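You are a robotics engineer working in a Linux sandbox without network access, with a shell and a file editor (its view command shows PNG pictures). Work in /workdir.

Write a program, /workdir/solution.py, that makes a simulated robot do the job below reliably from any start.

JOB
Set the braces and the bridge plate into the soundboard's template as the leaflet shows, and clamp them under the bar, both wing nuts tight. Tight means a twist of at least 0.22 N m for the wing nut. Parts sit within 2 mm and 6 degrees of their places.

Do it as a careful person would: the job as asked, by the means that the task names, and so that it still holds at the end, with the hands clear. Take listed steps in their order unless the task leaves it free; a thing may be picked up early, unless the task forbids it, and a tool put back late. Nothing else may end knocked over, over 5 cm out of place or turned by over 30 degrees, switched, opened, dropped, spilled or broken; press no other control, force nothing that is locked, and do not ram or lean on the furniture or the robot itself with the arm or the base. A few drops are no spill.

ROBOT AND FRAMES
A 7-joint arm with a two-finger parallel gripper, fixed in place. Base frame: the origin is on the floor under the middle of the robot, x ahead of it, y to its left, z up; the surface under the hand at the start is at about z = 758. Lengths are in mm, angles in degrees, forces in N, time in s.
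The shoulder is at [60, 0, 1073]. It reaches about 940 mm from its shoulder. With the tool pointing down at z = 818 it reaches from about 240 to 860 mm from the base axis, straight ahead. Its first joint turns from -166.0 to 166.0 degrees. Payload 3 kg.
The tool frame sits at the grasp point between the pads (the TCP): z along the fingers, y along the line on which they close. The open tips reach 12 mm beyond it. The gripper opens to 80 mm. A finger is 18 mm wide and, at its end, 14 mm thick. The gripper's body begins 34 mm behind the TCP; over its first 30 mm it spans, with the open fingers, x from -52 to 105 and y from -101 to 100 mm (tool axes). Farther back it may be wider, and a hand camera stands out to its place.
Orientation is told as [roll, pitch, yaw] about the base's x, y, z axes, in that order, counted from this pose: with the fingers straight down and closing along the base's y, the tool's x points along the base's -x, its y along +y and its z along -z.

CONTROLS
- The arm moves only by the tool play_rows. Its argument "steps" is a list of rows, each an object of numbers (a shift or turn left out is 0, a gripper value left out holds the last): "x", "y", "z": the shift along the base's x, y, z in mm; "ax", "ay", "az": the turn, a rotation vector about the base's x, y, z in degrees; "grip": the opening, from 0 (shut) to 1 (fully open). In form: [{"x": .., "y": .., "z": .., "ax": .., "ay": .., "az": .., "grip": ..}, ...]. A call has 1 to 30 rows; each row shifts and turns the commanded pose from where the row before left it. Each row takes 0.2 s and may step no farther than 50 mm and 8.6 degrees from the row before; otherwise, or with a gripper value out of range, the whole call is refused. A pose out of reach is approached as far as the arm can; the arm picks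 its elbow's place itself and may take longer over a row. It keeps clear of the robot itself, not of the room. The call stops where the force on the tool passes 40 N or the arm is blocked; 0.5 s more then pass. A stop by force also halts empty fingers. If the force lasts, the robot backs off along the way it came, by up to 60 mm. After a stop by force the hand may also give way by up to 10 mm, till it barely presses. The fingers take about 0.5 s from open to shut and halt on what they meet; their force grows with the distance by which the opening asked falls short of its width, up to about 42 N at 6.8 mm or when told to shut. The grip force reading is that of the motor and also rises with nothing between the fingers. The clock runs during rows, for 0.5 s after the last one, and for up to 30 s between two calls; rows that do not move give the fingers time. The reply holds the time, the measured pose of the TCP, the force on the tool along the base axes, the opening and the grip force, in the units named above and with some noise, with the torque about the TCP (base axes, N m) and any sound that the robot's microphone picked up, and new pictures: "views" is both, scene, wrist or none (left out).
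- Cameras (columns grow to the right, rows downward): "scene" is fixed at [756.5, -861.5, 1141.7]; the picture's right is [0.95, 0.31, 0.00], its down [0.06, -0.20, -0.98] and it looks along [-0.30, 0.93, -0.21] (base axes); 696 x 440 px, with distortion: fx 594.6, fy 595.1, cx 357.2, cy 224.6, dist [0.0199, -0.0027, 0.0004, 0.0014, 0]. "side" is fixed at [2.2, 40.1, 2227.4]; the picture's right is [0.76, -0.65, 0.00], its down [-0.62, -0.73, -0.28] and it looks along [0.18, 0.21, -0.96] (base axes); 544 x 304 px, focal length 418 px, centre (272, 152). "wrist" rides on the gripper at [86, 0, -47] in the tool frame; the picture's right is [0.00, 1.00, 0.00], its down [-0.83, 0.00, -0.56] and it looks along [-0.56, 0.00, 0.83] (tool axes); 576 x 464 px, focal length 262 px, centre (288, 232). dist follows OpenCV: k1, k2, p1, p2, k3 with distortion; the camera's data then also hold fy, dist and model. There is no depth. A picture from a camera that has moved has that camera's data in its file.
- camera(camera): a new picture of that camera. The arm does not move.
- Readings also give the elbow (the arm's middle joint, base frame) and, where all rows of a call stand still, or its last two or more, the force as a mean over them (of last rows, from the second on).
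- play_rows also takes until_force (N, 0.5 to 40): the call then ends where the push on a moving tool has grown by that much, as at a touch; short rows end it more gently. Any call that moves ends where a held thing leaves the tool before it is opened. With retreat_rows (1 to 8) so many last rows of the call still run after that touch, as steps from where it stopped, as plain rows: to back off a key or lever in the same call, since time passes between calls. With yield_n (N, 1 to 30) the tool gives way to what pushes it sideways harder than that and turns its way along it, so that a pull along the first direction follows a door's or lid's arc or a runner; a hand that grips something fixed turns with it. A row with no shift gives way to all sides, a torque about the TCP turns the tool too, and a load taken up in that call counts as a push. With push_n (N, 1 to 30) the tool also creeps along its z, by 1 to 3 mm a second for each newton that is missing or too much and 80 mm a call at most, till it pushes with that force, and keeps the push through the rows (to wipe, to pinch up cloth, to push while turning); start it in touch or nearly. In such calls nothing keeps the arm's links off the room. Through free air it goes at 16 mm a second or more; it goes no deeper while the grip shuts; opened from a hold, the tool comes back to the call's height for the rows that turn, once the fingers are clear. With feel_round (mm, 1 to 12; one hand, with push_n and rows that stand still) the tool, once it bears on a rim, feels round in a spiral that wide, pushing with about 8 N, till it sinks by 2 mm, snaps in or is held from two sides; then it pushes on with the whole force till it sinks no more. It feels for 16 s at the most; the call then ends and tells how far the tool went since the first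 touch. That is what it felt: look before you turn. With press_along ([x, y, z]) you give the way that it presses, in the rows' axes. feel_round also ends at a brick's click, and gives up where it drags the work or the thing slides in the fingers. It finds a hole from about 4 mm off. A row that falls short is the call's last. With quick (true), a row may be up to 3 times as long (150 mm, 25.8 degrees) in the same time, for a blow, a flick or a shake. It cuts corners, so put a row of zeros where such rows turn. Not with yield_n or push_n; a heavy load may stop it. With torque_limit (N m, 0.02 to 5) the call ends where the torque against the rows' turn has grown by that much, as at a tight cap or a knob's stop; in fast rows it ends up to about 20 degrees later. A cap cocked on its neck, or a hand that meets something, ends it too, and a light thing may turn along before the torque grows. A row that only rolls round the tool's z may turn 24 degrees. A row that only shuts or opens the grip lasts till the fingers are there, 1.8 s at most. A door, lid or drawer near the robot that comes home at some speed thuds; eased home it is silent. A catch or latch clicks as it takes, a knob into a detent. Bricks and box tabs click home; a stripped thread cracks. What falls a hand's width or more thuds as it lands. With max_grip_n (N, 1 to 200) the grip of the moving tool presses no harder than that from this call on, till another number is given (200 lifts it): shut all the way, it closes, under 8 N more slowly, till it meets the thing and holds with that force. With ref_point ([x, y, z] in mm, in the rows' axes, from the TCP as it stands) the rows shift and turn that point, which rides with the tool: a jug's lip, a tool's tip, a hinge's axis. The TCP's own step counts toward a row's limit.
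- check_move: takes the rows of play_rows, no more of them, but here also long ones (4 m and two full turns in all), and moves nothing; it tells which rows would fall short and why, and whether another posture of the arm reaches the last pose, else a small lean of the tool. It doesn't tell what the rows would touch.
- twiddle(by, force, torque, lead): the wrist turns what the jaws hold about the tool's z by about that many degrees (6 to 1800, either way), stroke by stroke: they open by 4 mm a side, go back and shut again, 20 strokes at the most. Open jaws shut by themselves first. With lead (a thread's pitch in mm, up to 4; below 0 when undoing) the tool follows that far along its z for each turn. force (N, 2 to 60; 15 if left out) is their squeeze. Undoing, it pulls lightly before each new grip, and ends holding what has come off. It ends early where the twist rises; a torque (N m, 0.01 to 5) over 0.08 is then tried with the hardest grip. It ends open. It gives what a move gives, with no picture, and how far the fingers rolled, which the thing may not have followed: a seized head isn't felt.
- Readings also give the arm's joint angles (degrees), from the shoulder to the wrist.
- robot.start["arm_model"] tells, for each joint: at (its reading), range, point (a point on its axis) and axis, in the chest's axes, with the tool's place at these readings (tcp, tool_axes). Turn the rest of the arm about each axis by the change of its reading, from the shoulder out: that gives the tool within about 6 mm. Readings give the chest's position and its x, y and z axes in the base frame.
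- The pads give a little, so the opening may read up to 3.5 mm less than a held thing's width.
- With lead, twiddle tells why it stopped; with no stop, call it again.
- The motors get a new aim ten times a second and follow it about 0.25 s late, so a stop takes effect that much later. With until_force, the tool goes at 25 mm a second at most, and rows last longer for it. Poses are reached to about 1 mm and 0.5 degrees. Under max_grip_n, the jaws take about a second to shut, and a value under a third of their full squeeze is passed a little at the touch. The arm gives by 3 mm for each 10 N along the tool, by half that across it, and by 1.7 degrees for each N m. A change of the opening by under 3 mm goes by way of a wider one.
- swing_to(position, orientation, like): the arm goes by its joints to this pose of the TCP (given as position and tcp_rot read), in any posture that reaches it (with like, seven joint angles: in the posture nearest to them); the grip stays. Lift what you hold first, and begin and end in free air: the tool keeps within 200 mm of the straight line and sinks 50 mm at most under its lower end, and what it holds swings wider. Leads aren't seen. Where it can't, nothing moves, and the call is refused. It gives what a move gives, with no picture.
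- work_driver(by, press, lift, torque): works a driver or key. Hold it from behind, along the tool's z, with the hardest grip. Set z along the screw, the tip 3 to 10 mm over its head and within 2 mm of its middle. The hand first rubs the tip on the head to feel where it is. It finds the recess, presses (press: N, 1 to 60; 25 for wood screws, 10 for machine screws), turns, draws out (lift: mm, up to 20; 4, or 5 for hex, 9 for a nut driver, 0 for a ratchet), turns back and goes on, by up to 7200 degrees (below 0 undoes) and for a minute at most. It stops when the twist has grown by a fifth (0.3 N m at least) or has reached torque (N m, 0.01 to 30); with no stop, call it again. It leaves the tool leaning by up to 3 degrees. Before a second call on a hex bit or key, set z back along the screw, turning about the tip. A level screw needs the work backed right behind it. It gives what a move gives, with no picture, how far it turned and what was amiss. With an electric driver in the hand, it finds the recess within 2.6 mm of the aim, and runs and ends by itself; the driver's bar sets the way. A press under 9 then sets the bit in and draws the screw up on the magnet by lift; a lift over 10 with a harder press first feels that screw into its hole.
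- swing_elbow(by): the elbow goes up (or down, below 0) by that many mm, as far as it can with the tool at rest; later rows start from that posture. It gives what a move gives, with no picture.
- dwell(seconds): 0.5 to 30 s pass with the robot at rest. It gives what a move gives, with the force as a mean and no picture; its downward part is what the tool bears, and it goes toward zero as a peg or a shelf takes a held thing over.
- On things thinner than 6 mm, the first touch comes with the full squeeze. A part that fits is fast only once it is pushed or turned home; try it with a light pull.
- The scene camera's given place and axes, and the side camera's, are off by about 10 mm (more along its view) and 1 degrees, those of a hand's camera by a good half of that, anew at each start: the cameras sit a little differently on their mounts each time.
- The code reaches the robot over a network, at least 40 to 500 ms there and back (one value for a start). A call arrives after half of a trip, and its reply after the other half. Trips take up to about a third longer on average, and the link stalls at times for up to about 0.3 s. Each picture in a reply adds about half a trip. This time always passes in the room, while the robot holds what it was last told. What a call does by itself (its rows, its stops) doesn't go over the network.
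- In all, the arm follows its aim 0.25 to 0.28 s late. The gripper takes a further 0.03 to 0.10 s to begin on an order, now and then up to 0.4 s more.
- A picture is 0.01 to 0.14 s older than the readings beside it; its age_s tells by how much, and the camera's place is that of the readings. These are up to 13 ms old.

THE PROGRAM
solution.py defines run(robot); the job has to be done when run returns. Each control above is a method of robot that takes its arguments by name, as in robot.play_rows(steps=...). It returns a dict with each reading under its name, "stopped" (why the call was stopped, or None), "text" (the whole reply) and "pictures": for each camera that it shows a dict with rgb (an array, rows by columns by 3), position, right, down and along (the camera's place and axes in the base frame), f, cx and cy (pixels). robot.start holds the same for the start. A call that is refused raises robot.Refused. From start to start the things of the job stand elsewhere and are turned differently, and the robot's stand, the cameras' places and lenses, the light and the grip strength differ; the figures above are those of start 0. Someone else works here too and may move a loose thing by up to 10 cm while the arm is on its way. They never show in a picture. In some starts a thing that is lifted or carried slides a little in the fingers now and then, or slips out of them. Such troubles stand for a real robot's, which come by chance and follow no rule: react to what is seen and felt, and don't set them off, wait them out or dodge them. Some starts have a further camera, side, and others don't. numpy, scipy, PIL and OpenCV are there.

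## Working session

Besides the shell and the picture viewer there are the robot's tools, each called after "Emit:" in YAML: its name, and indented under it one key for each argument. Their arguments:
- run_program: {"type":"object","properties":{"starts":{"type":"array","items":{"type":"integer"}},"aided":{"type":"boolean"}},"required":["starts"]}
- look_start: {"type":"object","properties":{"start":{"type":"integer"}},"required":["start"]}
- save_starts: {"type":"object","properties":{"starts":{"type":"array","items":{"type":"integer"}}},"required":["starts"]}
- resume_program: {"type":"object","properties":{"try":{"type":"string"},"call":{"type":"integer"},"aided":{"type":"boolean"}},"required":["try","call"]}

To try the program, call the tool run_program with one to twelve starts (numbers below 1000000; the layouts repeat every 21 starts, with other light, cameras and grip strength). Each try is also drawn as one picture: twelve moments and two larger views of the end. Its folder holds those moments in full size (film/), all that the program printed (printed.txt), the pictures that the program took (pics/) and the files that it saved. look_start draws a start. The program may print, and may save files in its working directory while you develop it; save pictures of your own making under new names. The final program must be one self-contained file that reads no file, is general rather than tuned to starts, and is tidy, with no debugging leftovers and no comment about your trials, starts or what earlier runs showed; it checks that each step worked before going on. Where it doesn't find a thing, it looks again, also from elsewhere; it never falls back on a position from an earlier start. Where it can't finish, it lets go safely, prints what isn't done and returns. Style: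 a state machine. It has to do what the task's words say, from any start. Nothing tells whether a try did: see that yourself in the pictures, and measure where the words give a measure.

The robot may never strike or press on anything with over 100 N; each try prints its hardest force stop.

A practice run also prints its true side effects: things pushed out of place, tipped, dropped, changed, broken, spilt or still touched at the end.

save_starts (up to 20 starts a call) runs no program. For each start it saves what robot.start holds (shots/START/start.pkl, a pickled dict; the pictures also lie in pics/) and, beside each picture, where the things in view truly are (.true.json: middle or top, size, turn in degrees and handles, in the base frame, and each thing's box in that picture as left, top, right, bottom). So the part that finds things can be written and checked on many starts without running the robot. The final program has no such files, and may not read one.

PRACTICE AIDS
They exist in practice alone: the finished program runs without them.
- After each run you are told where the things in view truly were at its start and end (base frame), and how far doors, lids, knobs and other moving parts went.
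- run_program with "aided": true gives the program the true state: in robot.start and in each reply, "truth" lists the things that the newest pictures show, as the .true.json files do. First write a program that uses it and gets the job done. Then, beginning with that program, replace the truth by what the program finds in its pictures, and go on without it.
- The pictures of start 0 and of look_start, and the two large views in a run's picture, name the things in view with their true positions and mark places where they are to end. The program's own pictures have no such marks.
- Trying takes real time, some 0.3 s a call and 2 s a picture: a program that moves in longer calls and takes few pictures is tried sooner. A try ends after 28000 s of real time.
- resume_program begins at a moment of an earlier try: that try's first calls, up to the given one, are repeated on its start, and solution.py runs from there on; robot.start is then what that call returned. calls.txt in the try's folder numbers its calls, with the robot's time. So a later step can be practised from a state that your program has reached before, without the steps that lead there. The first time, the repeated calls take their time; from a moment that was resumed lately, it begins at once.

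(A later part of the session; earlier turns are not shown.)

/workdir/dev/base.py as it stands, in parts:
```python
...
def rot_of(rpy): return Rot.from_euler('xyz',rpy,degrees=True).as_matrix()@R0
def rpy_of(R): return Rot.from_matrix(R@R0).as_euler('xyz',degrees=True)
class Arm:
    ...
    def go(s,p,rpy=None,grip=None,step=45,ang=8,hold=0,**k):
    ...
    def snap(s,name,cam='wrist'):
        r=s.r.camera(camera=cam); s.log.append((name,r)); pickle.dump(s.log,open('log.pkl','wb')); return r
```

```bash
cd /workdir; head -20 runs/004_start8/printed.txt | cut -c1-300; ls runs/004_start8 runs/004_start8/pics; cat runs/004_start8/calls.txt | cut -c1-200|head; python3 -c "
import cv2,glob,numpy as np
f=sorted(glob.glob('runs/004_start8/pics/*wrist.png'))
print(f)
ims=[cv2.rotate(cv2.imread(x),cv2.ROTATE_180) for x in f[-6:]]
cv2.imwrite('dev/t.png',np.vstack([np.hstack(ims[:3]),np.hstack(ims[3:])]))"
```

```text
/workdir/runs/004_start8 True
[('red-marked cross brace', [172.0, 613.0, 748.0]), ('blue-marked cross brace', [135.0, 646.0, 748.0]), ('wide shoulder brace', [158.0, 801.0, 748.0]), ('long tone bar', [20.0, 741.0, 748.0]), ('short tone bar', [564.0, 168.0, 748.0]), ('finger brace', [698.0, 172.0, 746.0]), ('finger brace', [714.0
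clock: 1.7
position: [385.4, 522.5, 1010.7]
tcp_rot: [-0.2, -15.0, 35.2]
contact_force: [-0.8, 0.0, 0.4]
torque: [-0.03, -0.04, -0.05]
finger_gap: 80.0
grip_force: 0.0
joint angles: [57.3, 9.4, 1.8, 120.0, -10.6, 37.4, 31.6]
elbow: [129.6, 113.4, 1371.1]
joints allow a turn about the tool's z of: [90.0, -240.0]
chest position: [-0.2, -0.0, 1072.8]
chest axes: [[1.0, 0.0, 0.0], [0.0, 1.0, 0.0], [0.0, 0.0, 1.0]]
clock: 3.3
position: [410.5, 627.1, 1031.8]
tcp_rot: [-0.2, -15.0, 35.0]
contact_force: [0.7, 0.6, 0.3]
torque: [0.03, 0.0, 0.0]
finger_gap: 80.0
runs/004_start8:
calls.txt
film
film.png
log.pkl
pics
printed.txt
solution.py

runs/004_start8/pics:
000_scene.json
000_scene.png
000_side.json
000_side.png
000_wrist.json
000_wrist.png
002_wrist.json
002_wrist.png
004_wrist.json
004_wrist.png
007_wrist.json
007_wrist.png
009_wrist.json
009_wrist.png
011_wrist.json
011_wrist.png
014_wrist.json
014_wrist.png
1 1.7 s play_rows
2 1.9 s camera
3 3.3 s play_rows
4 3.5 s camera
5 5.1 s play_rows
6 5.3 s camera
7 7.0 s play_rows
8 7.2 s camera
9 8.8 s play_rows
10 8.9 s camera
['runs/004_start8/pics/000_wrist.png', 'runs/004_start8/pics/002_wrist.png', 'runs/004_start8/pics/004_wrist.png', 'runs/004_start8/pics/007_wrist.png', 'runs/004_start8/pics/009_wrist.png', 'runs/004_start8/pics/011_wrist.png', 'runs/004_start8/pics/014_wrist.png']
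```

View /workdir/dev/t.png

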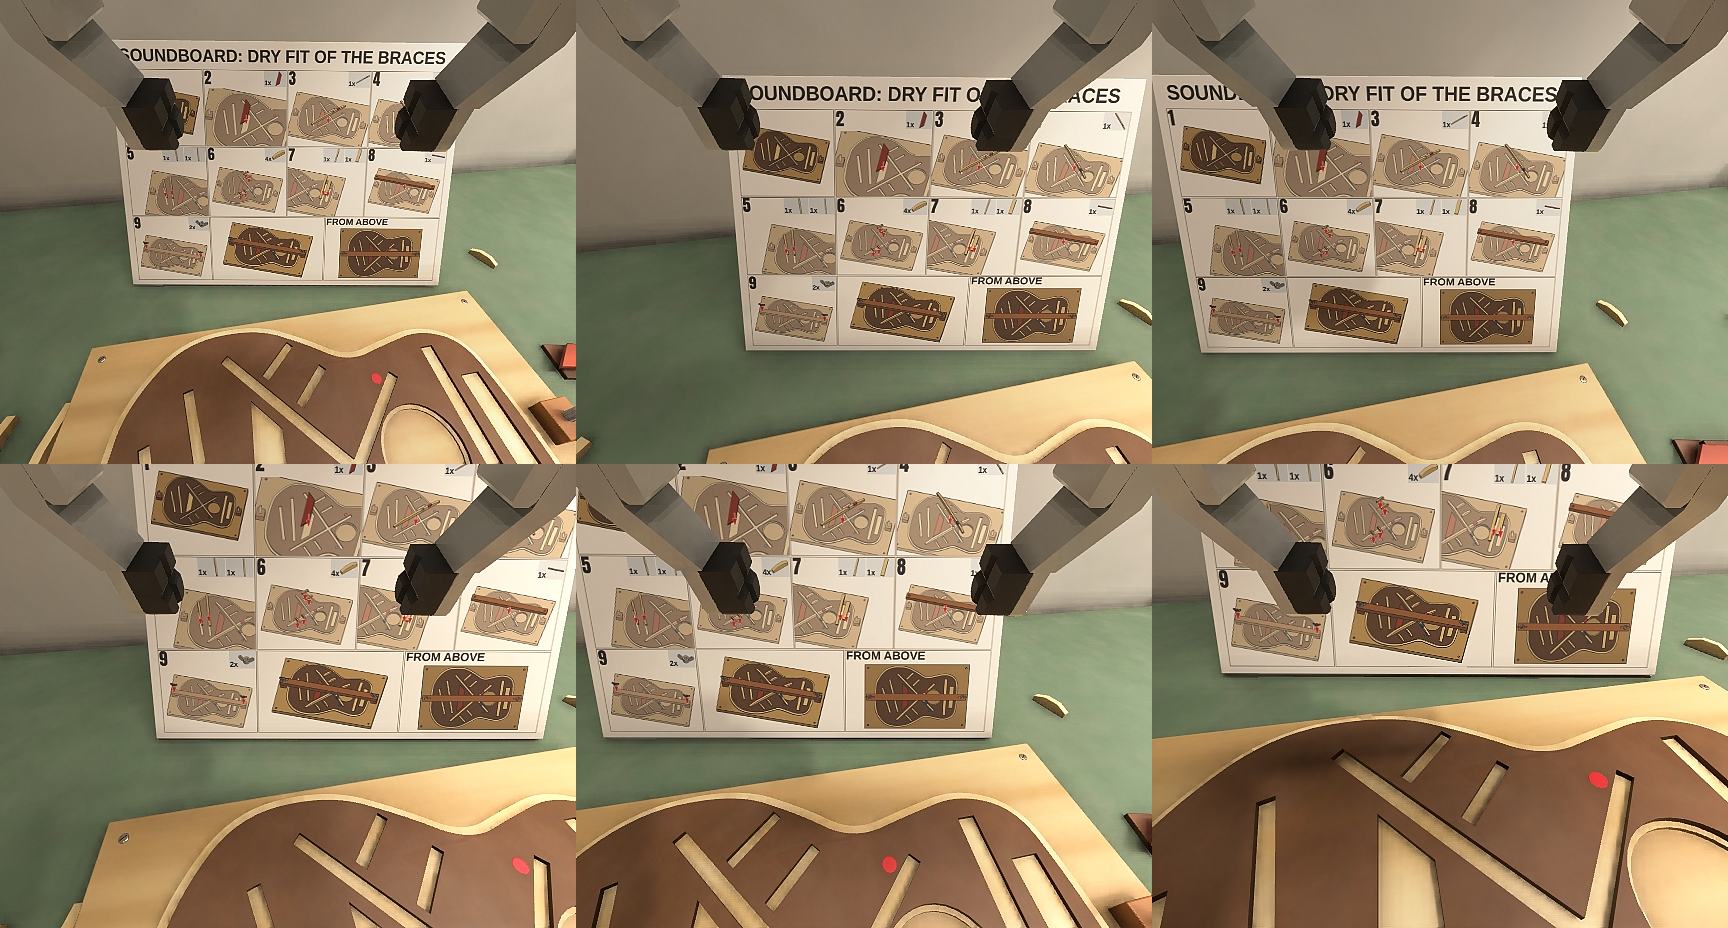

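```bash
cd /workdir; cat dev/base.py > solution.py; cat >> solution.py <<'E'
def run(robot):
    a=Arm(robot)
    c=np.array([574,655,873.]); yaw=35.
    u=np.array([np.cos(np.radians(yaw)),np.sin(np.radians(yaw)),0]); v=np.array([-u[1],u[0],0]); z=np.array([0,0,1.])
    th=np.radians(27); w=np.sin(th)*u+np.cos(th)*z; n=-np.cos(th)*u+np.sin(th)*z
    b=c-96*u; b[2]=740
    R=Rot.from_euler('z',yaw,degrees=True).as_matrix()@rot_of([0,-29,0])
    first=True
    for h,lats in [(235,(150,50,-50,-150)),(150,(-150,-50,50,150)),(70,(150,0,-130))]:
        for lat in lats:
            cam=b+w*h+v*lat+n*135
            p=cam-R@np.array([86,0,-47.])
            if first: a.go(p+n*80,rpy_of(R)); first=False
            r=a.go(p,rpy_of(R),hold=1)
            if r['stopped']: return
            a.snap('leaf')
    a.go(p+n*80+z*100)
E
```

```text
(no output)
```

Emit:
run_program:
  starts: [8]

```text
start 8: the program ran to its end; ended at 24 s after 24 calls; force stops 0; side effects: none; picture: runs/005_start8/film.png
truly, at the start (base frame, mm): red-marked cross brace middle [172.0, 613.0, 748.0], turned -140.0 degrees; blue-marked cross brace middle [135.0, 646.0, 748.0], turned 39.0 degrees; wide shoulder brace middle [158.0, 801.0, 748.0], turned -164.0 degrees; long tone bar middle [20.0, 741.0, 748.0], turned 102.0 degrees; short tone bar middle [564.0, 168.0, 748.0], turned 135.0 degrees; finger brace middle [698.0, 172.0, 746.0], turned -79.0 degrees; finger brace middle [714.0, 383.0, 746.0], turned -115.0 degrees; finger brace middle [656.0, 92.0, 746.0], turned -23.0 degrees; finger brace middle [524.0, 103.0, 746.0], turned -152.0 degrees; flat neck graft middle [581.0, 42.0, 744.0], turned 20.0 degrees; bridge plate middle [609.0, 260.0, 756.0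], turned 34.0 degrees; clamp bar middle [233.0, 322.0, 749.0], turned -44.0 degrees; wing nut middle [786.0, 240.0, 750.0], turned 26.0 degrees; wing nut middle [418.0, 139.0, 750.0], turned 124.0 degrees; leaflet middle [574.0, 655.0, 873.0], turned -55.0 degrees; bridge plate rest middle [609.0, 260.0, 747.0], turned -56.0 degrees
truly, at the end (base frame, mm): red-marked cross brace middle [172.0, 613.0, 748.0], turned -140.0 degrees; blue-marked cross brace middle [135.0, 646.0, 748.0], turned 39.0 degrees; wide shoulder brace middle [158.0, 801.0, 748.0], turned -164.0 degrees; long tone bar middle [20.0, 741.0, 748.0], turned 102.0 degrees; short tone bar middle [564.0, 168.0, 748.0], turned 135.0 degrees; finger brace middle [698.0, 172.0, 746.0], turned -79.0 degrees; finger brace middle [714.0, 383.0, 746.0], turned -115.0 degrees; finger brace middle [656.0, 92.0, 746.0], turned -23.0 degrees; finger brace middle [524.0, 103.0, 746.0], turned -152.0 degrees; flat neck graft middle [581.0, 42.0, 744.0], turned 20.0 degrees; bridge plate middle [609.0, 260.0, 756.0], turned 34.0 degrees; clamp bar middle [233.0, 322.0, 749.0], turned -44.0 degrees; wing nut middle [786.0, 240.0, 750.0], turned 26.0 degrees; wing nut middle [418.0, 139.0, 750.0], turned 124.0 degrees; leaflet middle [574.0, 655.0, 873.0], turned -55.0 degrees; bridge plate rest middle [609.0, 260.0, 747.0], turned -56.0 degrees
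```

```bash
cd /workdir; python3 -c "
import cv2,glob,numpy as np
f=sorted(glob.glob('runs/005_start8/pics/*wrist.png'))[1:]
print(len(f))
ims=[cv2.resize(cv2.rotate(cv2.imread(x),cv2.ROTATE_180)[110:400,130:450],None,fx=2,fy=2,interpolation=cv2.INTER_CUBIC) for x in f]
cv2.imwrite('dev/t.png',np.vstack([np.hstack(ims[1:4]),np.hstack([ims[7],ims[6],ims[5]])]))
cv2.imwrite('dev/t2.png',np.vstack([np.hstack([ims[4],ims[8]]),np.hstack([ims[9],ims[10]])]))"
```

```text
11
```

View /workdir/dev/t.png

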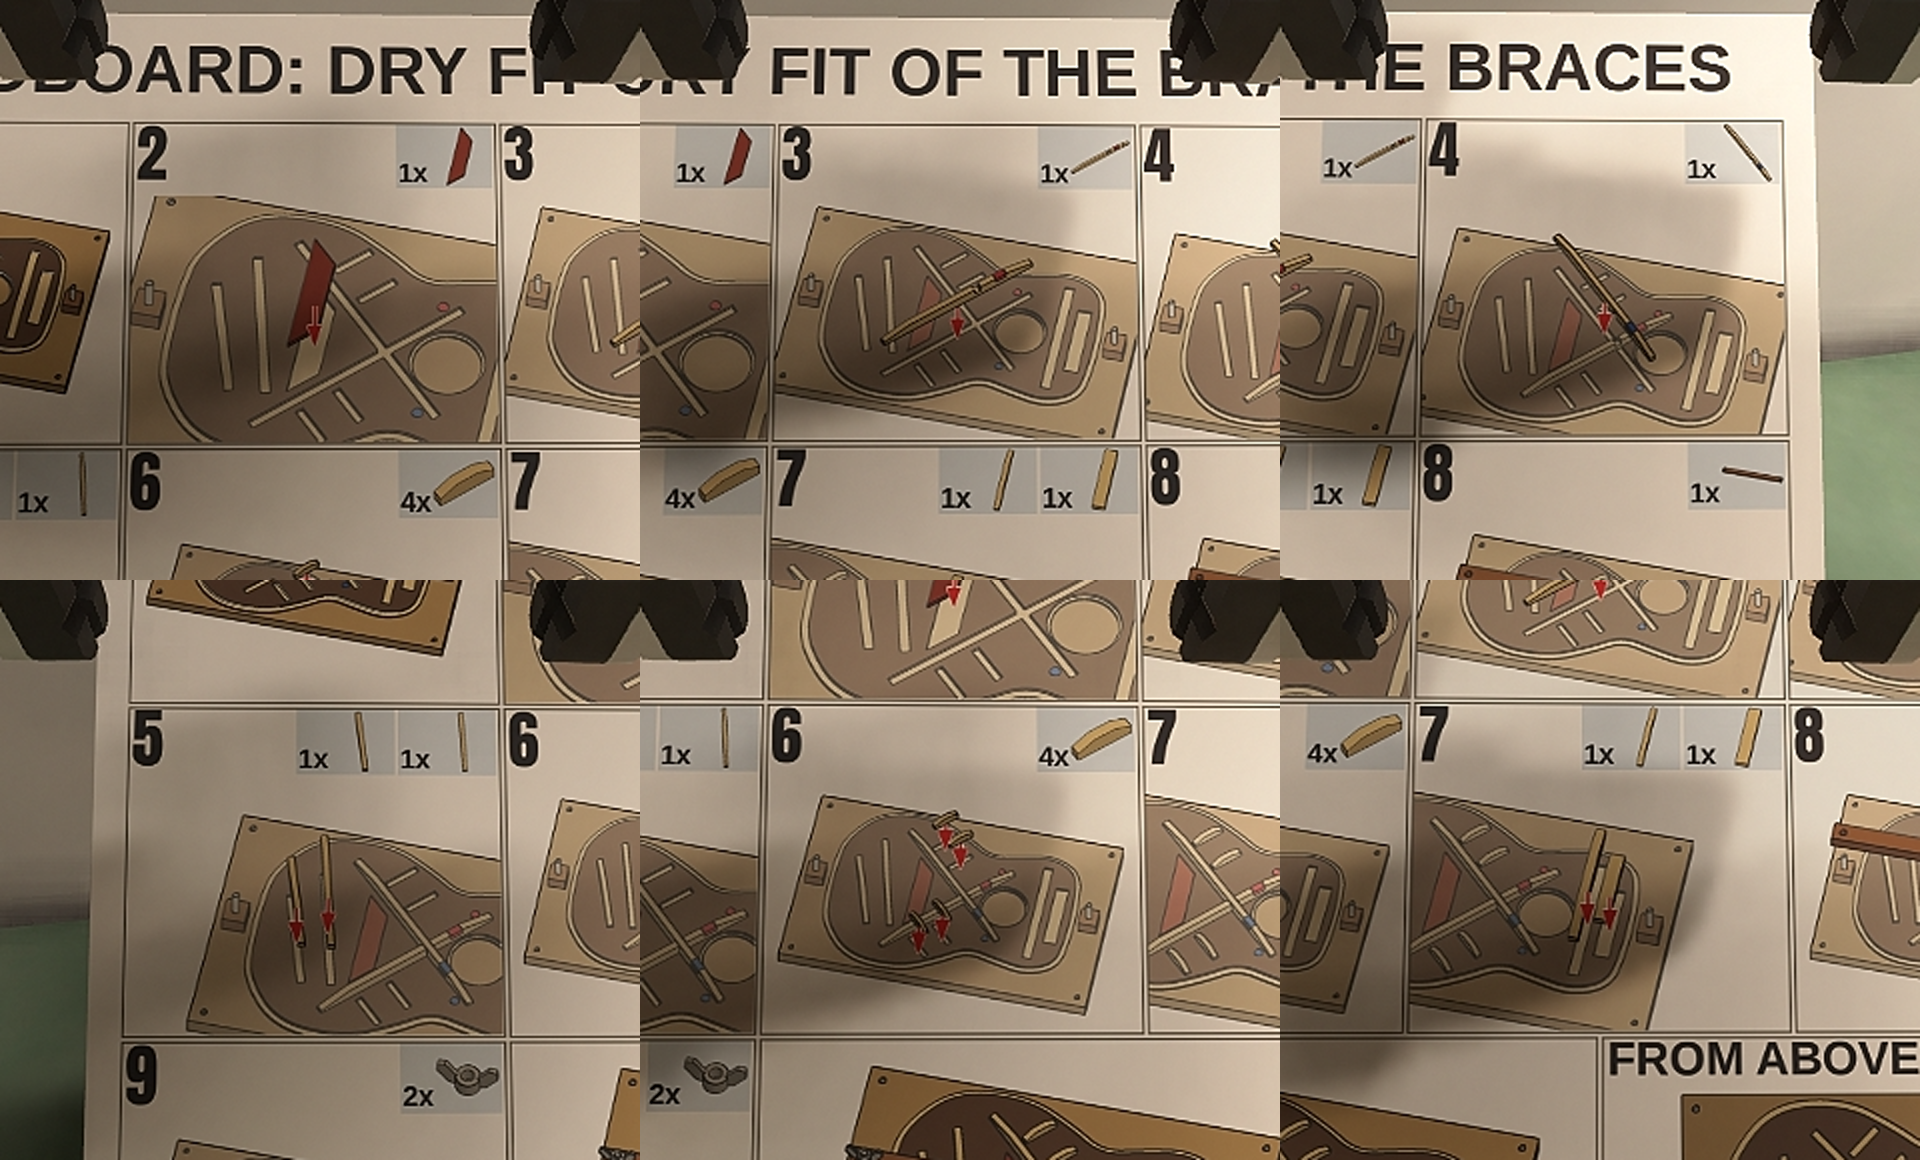

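View /workdir/dev/t2.png

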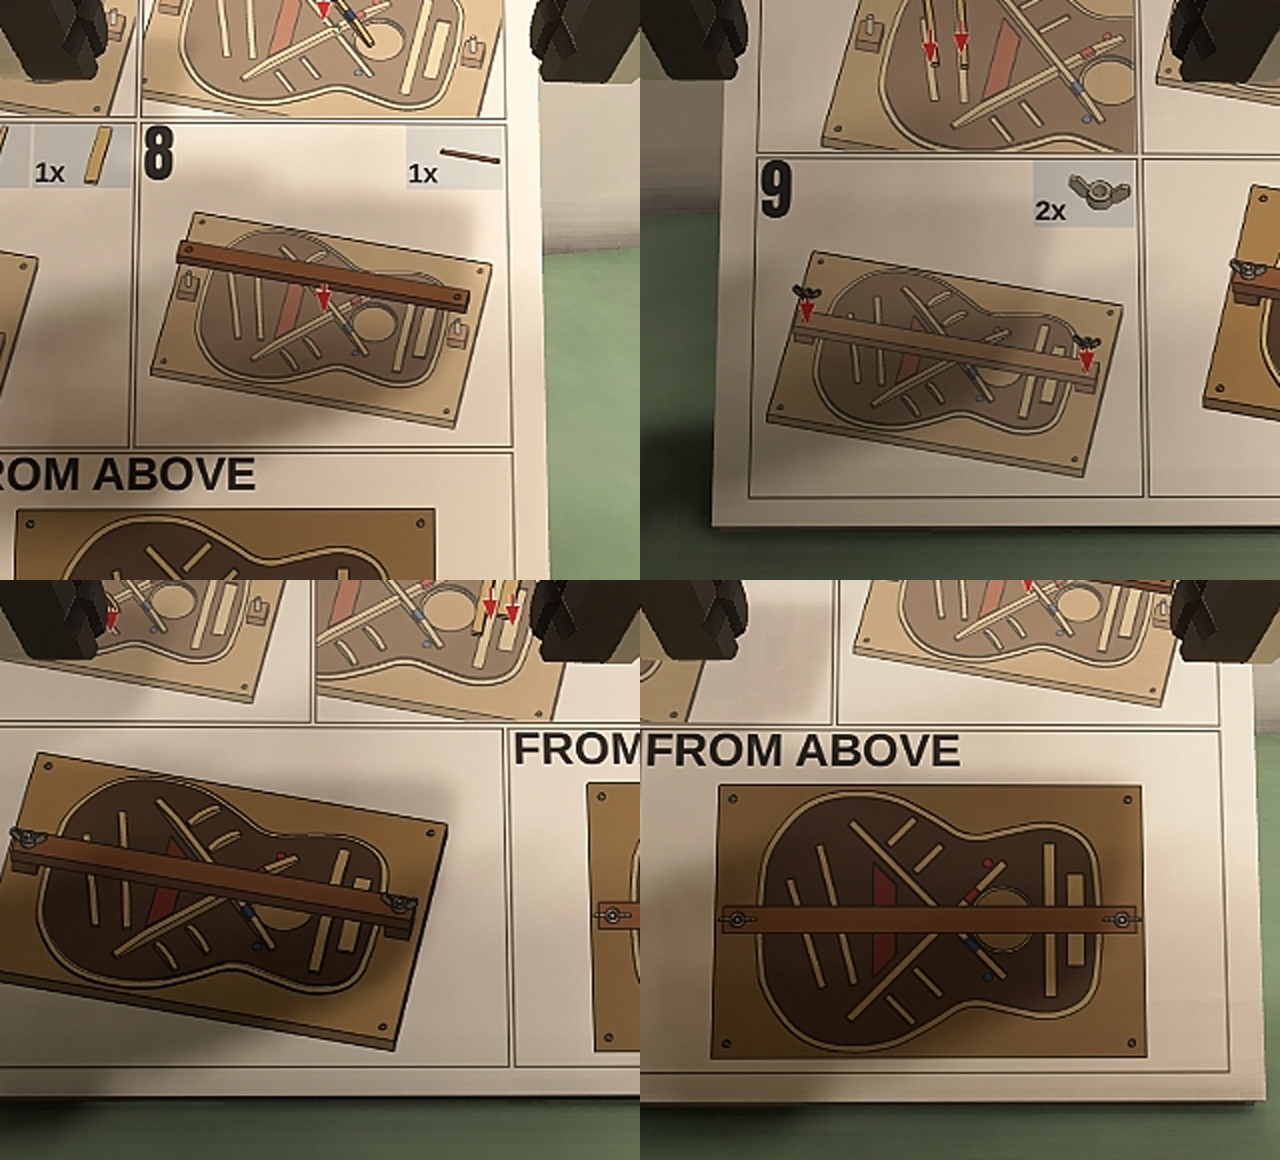

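View /workdir/runs/005_start8/film.png

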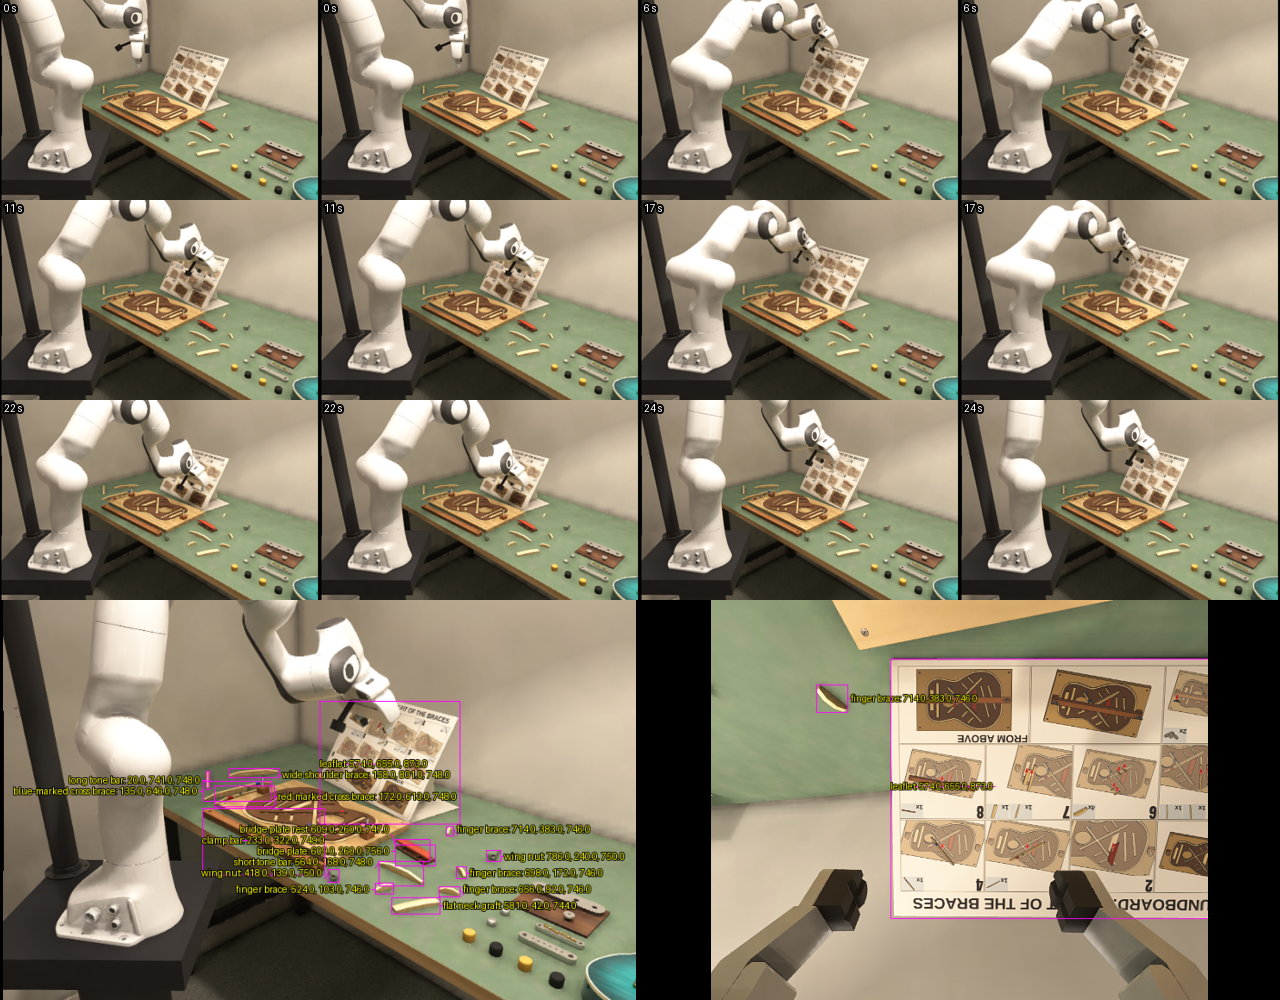

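```bash
cd /workdir
cat dev/base.py > solution.py; cat >> solution.py <<'E'
def view(a,tgt,yaw,pitch,dist,name):
    R=Rot.from_euler('z',yaw,degrees=True).as_matrix()@rot_of([0,pitch,0])
    al=R@np.array([-0.5626,0,0.8267]); cam=np.array(tgt,float)-al*dist
    p=cam-R@np.array([86,0,-47.])
    r=a.go(p,rpy_of(R),hold=3)
    a.log.append(('pose',r)); a.snap(name)
def run(robot):
    a=Arm(robot)
    B=[385,462,760]
    for yaw,pitch,dist,off in [(45,34,330,(0,0)),(45,0,330,(0,0)),(135,20,330,(0,0)),(-45,20,330,(0,0)),(0,10,300,(0,0)),(90,10,300,(0,0)),
          (45,30,180,(-80,80)),(45,30,180,(0,0)),(45,30,180,(80,-80)),(135,0,170,(-120,120)),(-45,0,170,(120,-120))]:
        view(a,[B[0]+off[0],B[1]+off[1],760],yaw,pitch,dist,'board')
    view(a,[609,260,756],34,0,150,'plate'); view(a,[609,260,756],-56,0,150,'plate'); view(a,[609,260,756],0,34,150,'plate')
    view(a,[564,168,748],45,-15,150,'tone'); view(a,[698,172,748],11,-15,140,'finger'); view(a,[581,42,748],-20,-10,140,'graft')
    view(a,[418,139,750],34,-15,135,'nut'); view(a,[418,139,750],34,30,125,'nut')
    a.go(a.p+[0,0,150])
    view(a,[155,630,748],130,-5,210,'cross');view(a,[155,630,748],90,20,210,'cross'); view(a,[158,801,748],106,0,170,'sh')
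    a.go(a.p+[0,0,150])
E
```

```text
(no output)
```

Emit:
run_program:
  starts: [8]
  aided: true

```text
start 8: the program ran to its end; ended at 78 s after 46 calls; force stops 0; side effects: none; picture: runs/006_start8/film.png
truly, at the start (base frame, mm): red-marked cross brace middle [172.0, 613.0, 748.0], turned -140.0 degrees; blue-marked cross brace middle [135.0, 646.0, 748.0], turned 39.0 degrees; wide shoulder brace middle [158.0, 801.0, 748.0], turned -164.0 degrees; long tone bar middle [20.0, 741.0, 748.0], turned 102.0 degrees; short tone bar middle [564.0, 168.0, 748.0], turned 135.0 degrees; finger brace middle [698.0, 172.0, 746.0], turned -79.0 degrees; finger brace middle [714.0, 383.0, 746.0], turned -115.0 degrees; finger brace middle [656.0, 92.0, 746.0], turned -23.0 degrees; finger brace middle [524.0, 103.0, 746.0], turned -152.0 degrees; flat neck graft middle [581.0, 42.0, 744.0], turned 20.0 degrees; bridge plate middle [609.0, 260.0, 756.0], turned 34.0 degrees; clamp bar middle [233.0, 322.0, 749.0], turned -44.0 degrees; wing nut middle [786.0, 240.0, 750.0], turned 26.0 degrees; wing nut middle [418.0, 139.0, 750.0], turned 124.0 degrees; leaflet middle [574.0, 655.0, 873.0], turned -55.0 degrees; bridge plate rest middle [609.0, 260.0, 747.0], turned -56.0 degrees
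truly, at the end (base frame, mm): red-marked cross brace middle [172.0, 613.0, 748.0], turned -140.0 degrees; blue-marked cross brace middle [135.0, 646.0, 748.0], turned 39.0 degrees; wide shoulder brace middle [158.0, 801.0, 748.0], turned -164.0 degrees; long tone bar middle [20.0, 741.0, 748.0], turned 102.0 degrees; short tone bar middle [564.0, 168.0, 748.0], turned 135.0 degrees; finger brace middle [698.0, 172.0, 746.0], turned -79.0 degrees; finger brace middle [714.0, 383.0, 746.0], turned -115.0 degrees; finger brace middle [656.0, 92.0, 746.0], turned -23.0 degrees; finger brace middle [524.0, 103.0, 746.0], turned -152.0 degrees; flat neck graft middle [581.0, 42.0, 744.0], turned 20.0 degrees; bridge plate middle [609.0, 260.0, 756.0], turned 34.0 degrees; clamp bar middle [233.0, 322.0, 749.0], turned -44.0 degrees; wing nut middle [786.0, 240.0, 750.0], turned 26.0 degrees; wing nut middle [418.0, 139.0, 750.0], turned 124.0 degrees
```

```bash
cd /workdir; cat > dev/tile.py <<'E'
import cv2,glob,numpy as np,sys
def tile(ims,cols,path='/workdir/dev/t.png'):
    ims=list(ims)
    h=max(i.shape[0] for i in ims); w=max(i.shape[1] for i in ims)
    ims=[cv2.copyMakeBorder(i if i.ndim==3 else cv2.cvtColor(i,cv2.COLOR_GRAY2BGR),0,h-i.shape[0],0,w-i.shape[1],0) for i in ims]
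    while len(ims)%cols: ims.append(np.zeros_like(ims[0]))
    cv2.imwrite(path,np.vstack([np.hstack(ims[i:i+cols]) for i in range(0,len(ims),cols)]))
if __name__=='__main__':
    run=sys.argv[1]; idx=eval(sys.argv[2]); cols=int(sys.argv[3]) if len(sys.argv)>3 else 3
    f=sorted(glob.glob(glob.glob(f'/workdir/runs/{run}*')[0]+'/pics/*wrist.png'))
    print(len(f))
    ims=[]
    for i in idx:
        im=cv2.imread(f[i]); cv2.putText(im,str(i),(5,25),0,0.8,(0,255,255),2); ims.append(im)
    tile(ims,cols)
E
python3 dev/tile.py 006 "[1,2,3,7,8,9,10,11,12]"; cp dev/t.png dev/t2.png;  python3 dev/tile.py 006 "[13,14,15,16,17,18,19,20,21]"
```

```text
23
23
```

View /workdir/dev/t2.png

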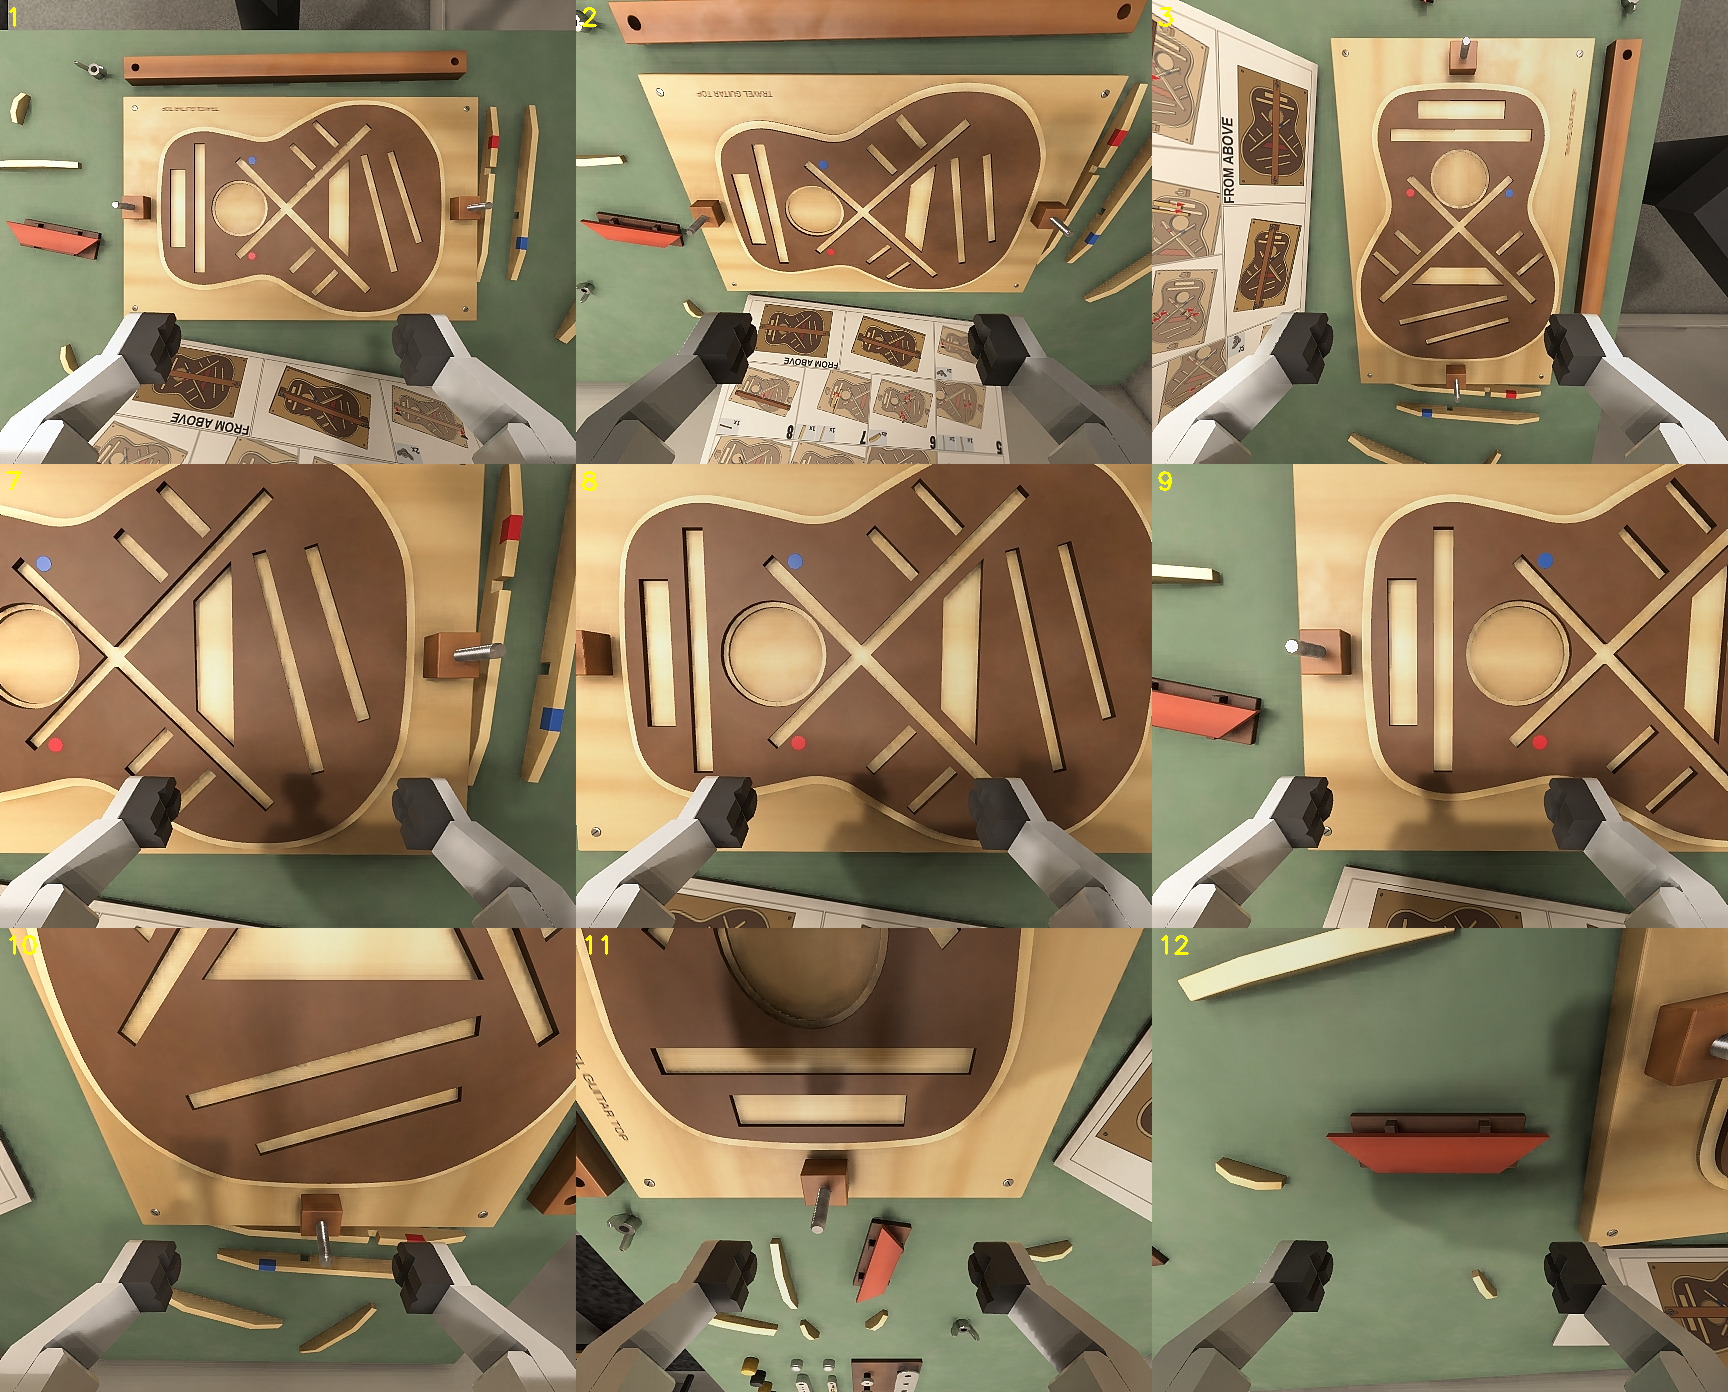

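View /workdir/dev/t.png

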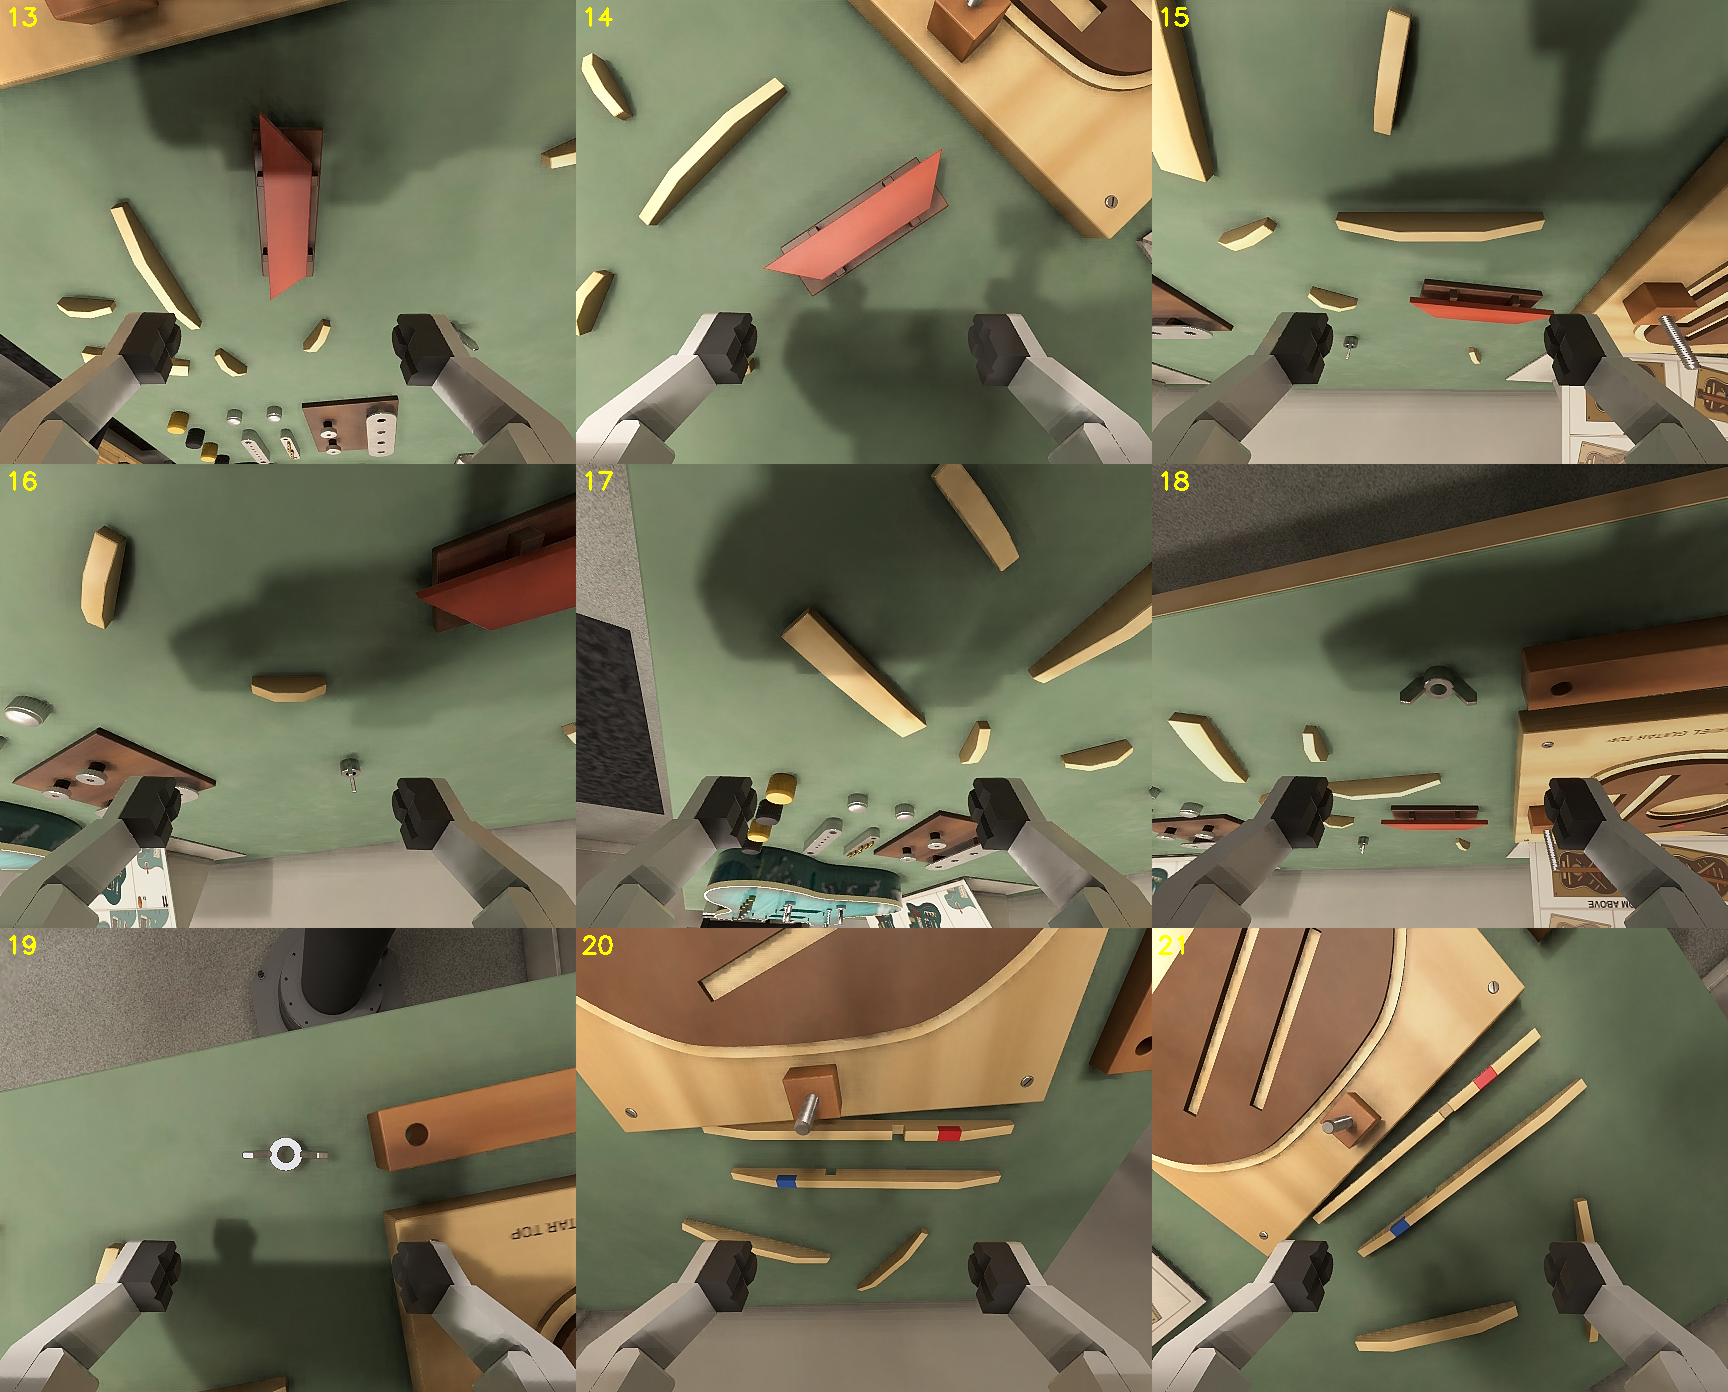

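```bash
cd /workdir; cat > dev/a.py <<'E'
import sys; sys.path.insert(0,'dev')
from base import *
L=pickle.load(open('runs/006_start8/log.pkl','rb'))
np.set_printoptions(precision=2,suppress=True,linewidth=150)
for i in range(0,len(L),2):
    r=L[i][1]; c=L[i+1][1]['pictures']['wrist']
    R=rot_of(r['tcp_rot']); p=np.array(r['position'])
    Rc=np.c_[c['right'],c['down'],c['along']]
    Rt=R.T@Rc
    N=np.array([[0,1,0],[-0.8267,0,-0.5626],[-0.5626,0,0.8267]]).T
    print(L[i+1][0],p,R.T@(c['position']-p), c['position']-p-R@[86,0,-47],Rot.from_matrix(Rt@N.T).as_rotvec(degrees=True),c['age_s'],r['joint angles'])
print(L[0][1].keys()); print(c['position'],c['right'],c['f'])
print(L[1][1]['text'])
im=L[15][1]['pictures']['wrist']['rgb'][:,:,::-1]
im2=L[29][1]['pictures']['wrist']['rgb'][:,:,::-1]
from tile import tile
tile([cv2.resize(im[50:170,50:230],None,fx=5,fy=5,interpolation=0),cv2.resize(im2[180:300,50:230],None,fx=5,fy=5,interpolation=0)],2)
E
python3 dev/a.py
```

```text
board [ 416.5  493.2 1003.9] [ 85.53   0.59 -47.13] [-0.09  0.75 -0.16] [ 0.05 -0.08  0.1 ] 0.093 [52.8, 38.0, -0.5, 71.0, 4.7, 104.7, 7.2]
board [315.5 391.2 987.1] [ 85.57   0.64 -47.35] [-0.15  0.76  0.35] [ 0.02 -0.02  0.11] 0.071 [55.7, -7.1, 1.1, 140.2, 0.3, 46.9, 11.6]
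board [ 396.4  449.4 1006.9] [ 85.19  -0.   -47.54] [-0.67  0.67  0.23] [0.03 0.1  0.09] 0.09 [54.5, 8.9, 4.2, 116.9, -23.0, 61.1, -63.9]
board [ 372.6  473.3 1005.9] [ 86.17   0.4  -46.96] [0.16 0.41 0.02] [-0.02 -0.07  0.01] 0.089 [58.8, 6.9, -7.2, 121.1, 26.3, 53.0, 80.4]
board [339.3 462.7 971.4] [ 86.23   0.52 -47.42] [-0.15  0.52  0.45] [ 0.02 -0.04  0.11] 0.08 [59.9, 8.4, -3.2, 122.3, 10.5, 55.2, 50.3]
board [384.7 414.2 972.3] [ 85.18   0.3  -47.13] [-0.3   0.83 -0.02] [0.04 0.02 0.13] 0.089 [57.6, 7.4, -4.0, 123.1, -6.4, 57.7, -32.7]
board [330.9 566.7 855.2] [ 85.62   1.03 -47.45] [-0.33  1.12  0.2 ] [0.06 0.01 0.1 ] 0.099 [64.1, 47.0, -3.2, 77.8, 10.5, 84.5, 12.8]
board [411.8 487.7 855.4] [ 85.59   0.66 -47.69] [0.03 0.96 0.4 ] [-0.01 -0.    0.08] 0.083 [57.5, 42.7, -5.9, 85.5, 7.6, 82.0, 4.2]
board [491.6 409.  856. ] [ 85.65   0.59 -47.66] [0.03 0.86 0.4 ] [-0.03 -0.    0.08] 0.087 [51.9, 41.9, -10.4, 87.3, 5.7, 81.5, -4.9]
board [271.9 573.9 854. ] [ 85.22  -0.54 -47.35] [-0.17  0.93  0.35] [-0.01  0.07  0.04] 0.096 [59.6, 28.6, 10.4, 113.8, -8.4, 38.1, -59.6]
board [497.6 349.9 853.4] [ 86.27   0.1  -47.3 ] [-0.12  0.26  0.3 ] [-0.05 -0.03  0.07] 0.078 [66.0, 24.2, -26.8, 124.9, 19.1, 34.4, 70.6]
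plate [610.1 261.8 832.3] [ 86.01   0.83 -47.35] [-0.47  0.69  0.35] [ 0.06 -0.08  0.1 ] 0.095 [38.0, 31.1, -12.7, 114.1, 11.2, 35.9, -15.7]
plate [609.9 259.4 832.3] [ 86.26   0.18 -47.3 ] [0.01 0.32 0.3 ] [-0.06  0.    0.08] 0.081 [54.1, 34.6, -29.4, 113.4, 26.2, 38.7, 64.5]
plate [652.6 259.9 818.1] [ 85.93   0.56 -47.01] [ 0.06  0.56 -0.03] [ 0.   -0.12  0.08] 0.069 [27.3, 58.6, -11.6, 63.9, 20.0, 91.7, 13.0]
tone [550.9 154.9 821.8] [ 85.57   0.51 -47.19] [-0.1   0.62  0.29] [ 0.02 -0.03  0.01] 0.09 [15.1, 19.9, 5.5, 140.2, 33.8, 7.7, -57.9]
finger [686.8 168.3 815.5] [ 86.25   0.8  -47.33] [-0.47  0.72  0.26] [ 0.05 -0.01  0.02] 0.092 [34.2, 36.8, -17.4, 114.1, 27.4, 17.2, -14.6]
graft [576.6  42.3 814.4] [ 86.22   0.54 -47.22] [-0.05  0.6   0.17] [-0.02 -0.01  0.1 ] 0.085 [42.2, 25.9, -31.2, 137.3, 32.7, 13.7, 3.5]
nut [411.5 134.8 814.5] [ 85.75   0.63 -47.31] [-0.22  0.61  0.36] [ 0.01 -0.06  0.01] 0.085 [-17.0, 13.0, 44.1, 164.7, 36.5, -11.3, -45.4]
nut [451.3 162.  790.2] [ 85.57   0.36 -47.56] [0.34 0.66 0.28] [-0.04 -0.01  0.09] 0.081 [45.4, 26.7, -20.4, 129.4, 5.5, 55.2, -13.2]
cross [179.8 595.  869.7] [ 85.24  -0.01 -47.26] [-0.46  0.57  0.33] [0.06 0.07 0.1 ] 0.069 [70.3, 25.1, 7.9, 117.5, 1.2, 34.4, -53.5]
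cross [153.1 641.1 876. ] [ 85.23   0.1  -47.42] [-0.1   0.87  0.13] [ 0.02 -0.02  0.02] 0.076 [84.8, 42.0, -3.0, 83.0, -0.7, 74.7, -7.3]
sh [158.8 790.9 840. ] [ 84.99   0.19 -47.25] [-0.45  0.93  0.25] [0.08 0.   0.05] 0.089 [81.8, 67.1, 2.3, 45.8, -2.1, 67.1, -22.2]
dict_keys(['stopped', 'text', 'clock', 'position', 'tcp_rot', 'contact_force', 'mean force', 'torque', 'finger_gap', 'grip_force', 'joint angles', 'elbow', "joints allow a turn about the tool's z of", 'chest position', 'chest axes', 'truth', 'pictures'])
[181.8 709.  887.1] [-0.96 -0.27  0.  ] 261.7
taken
```

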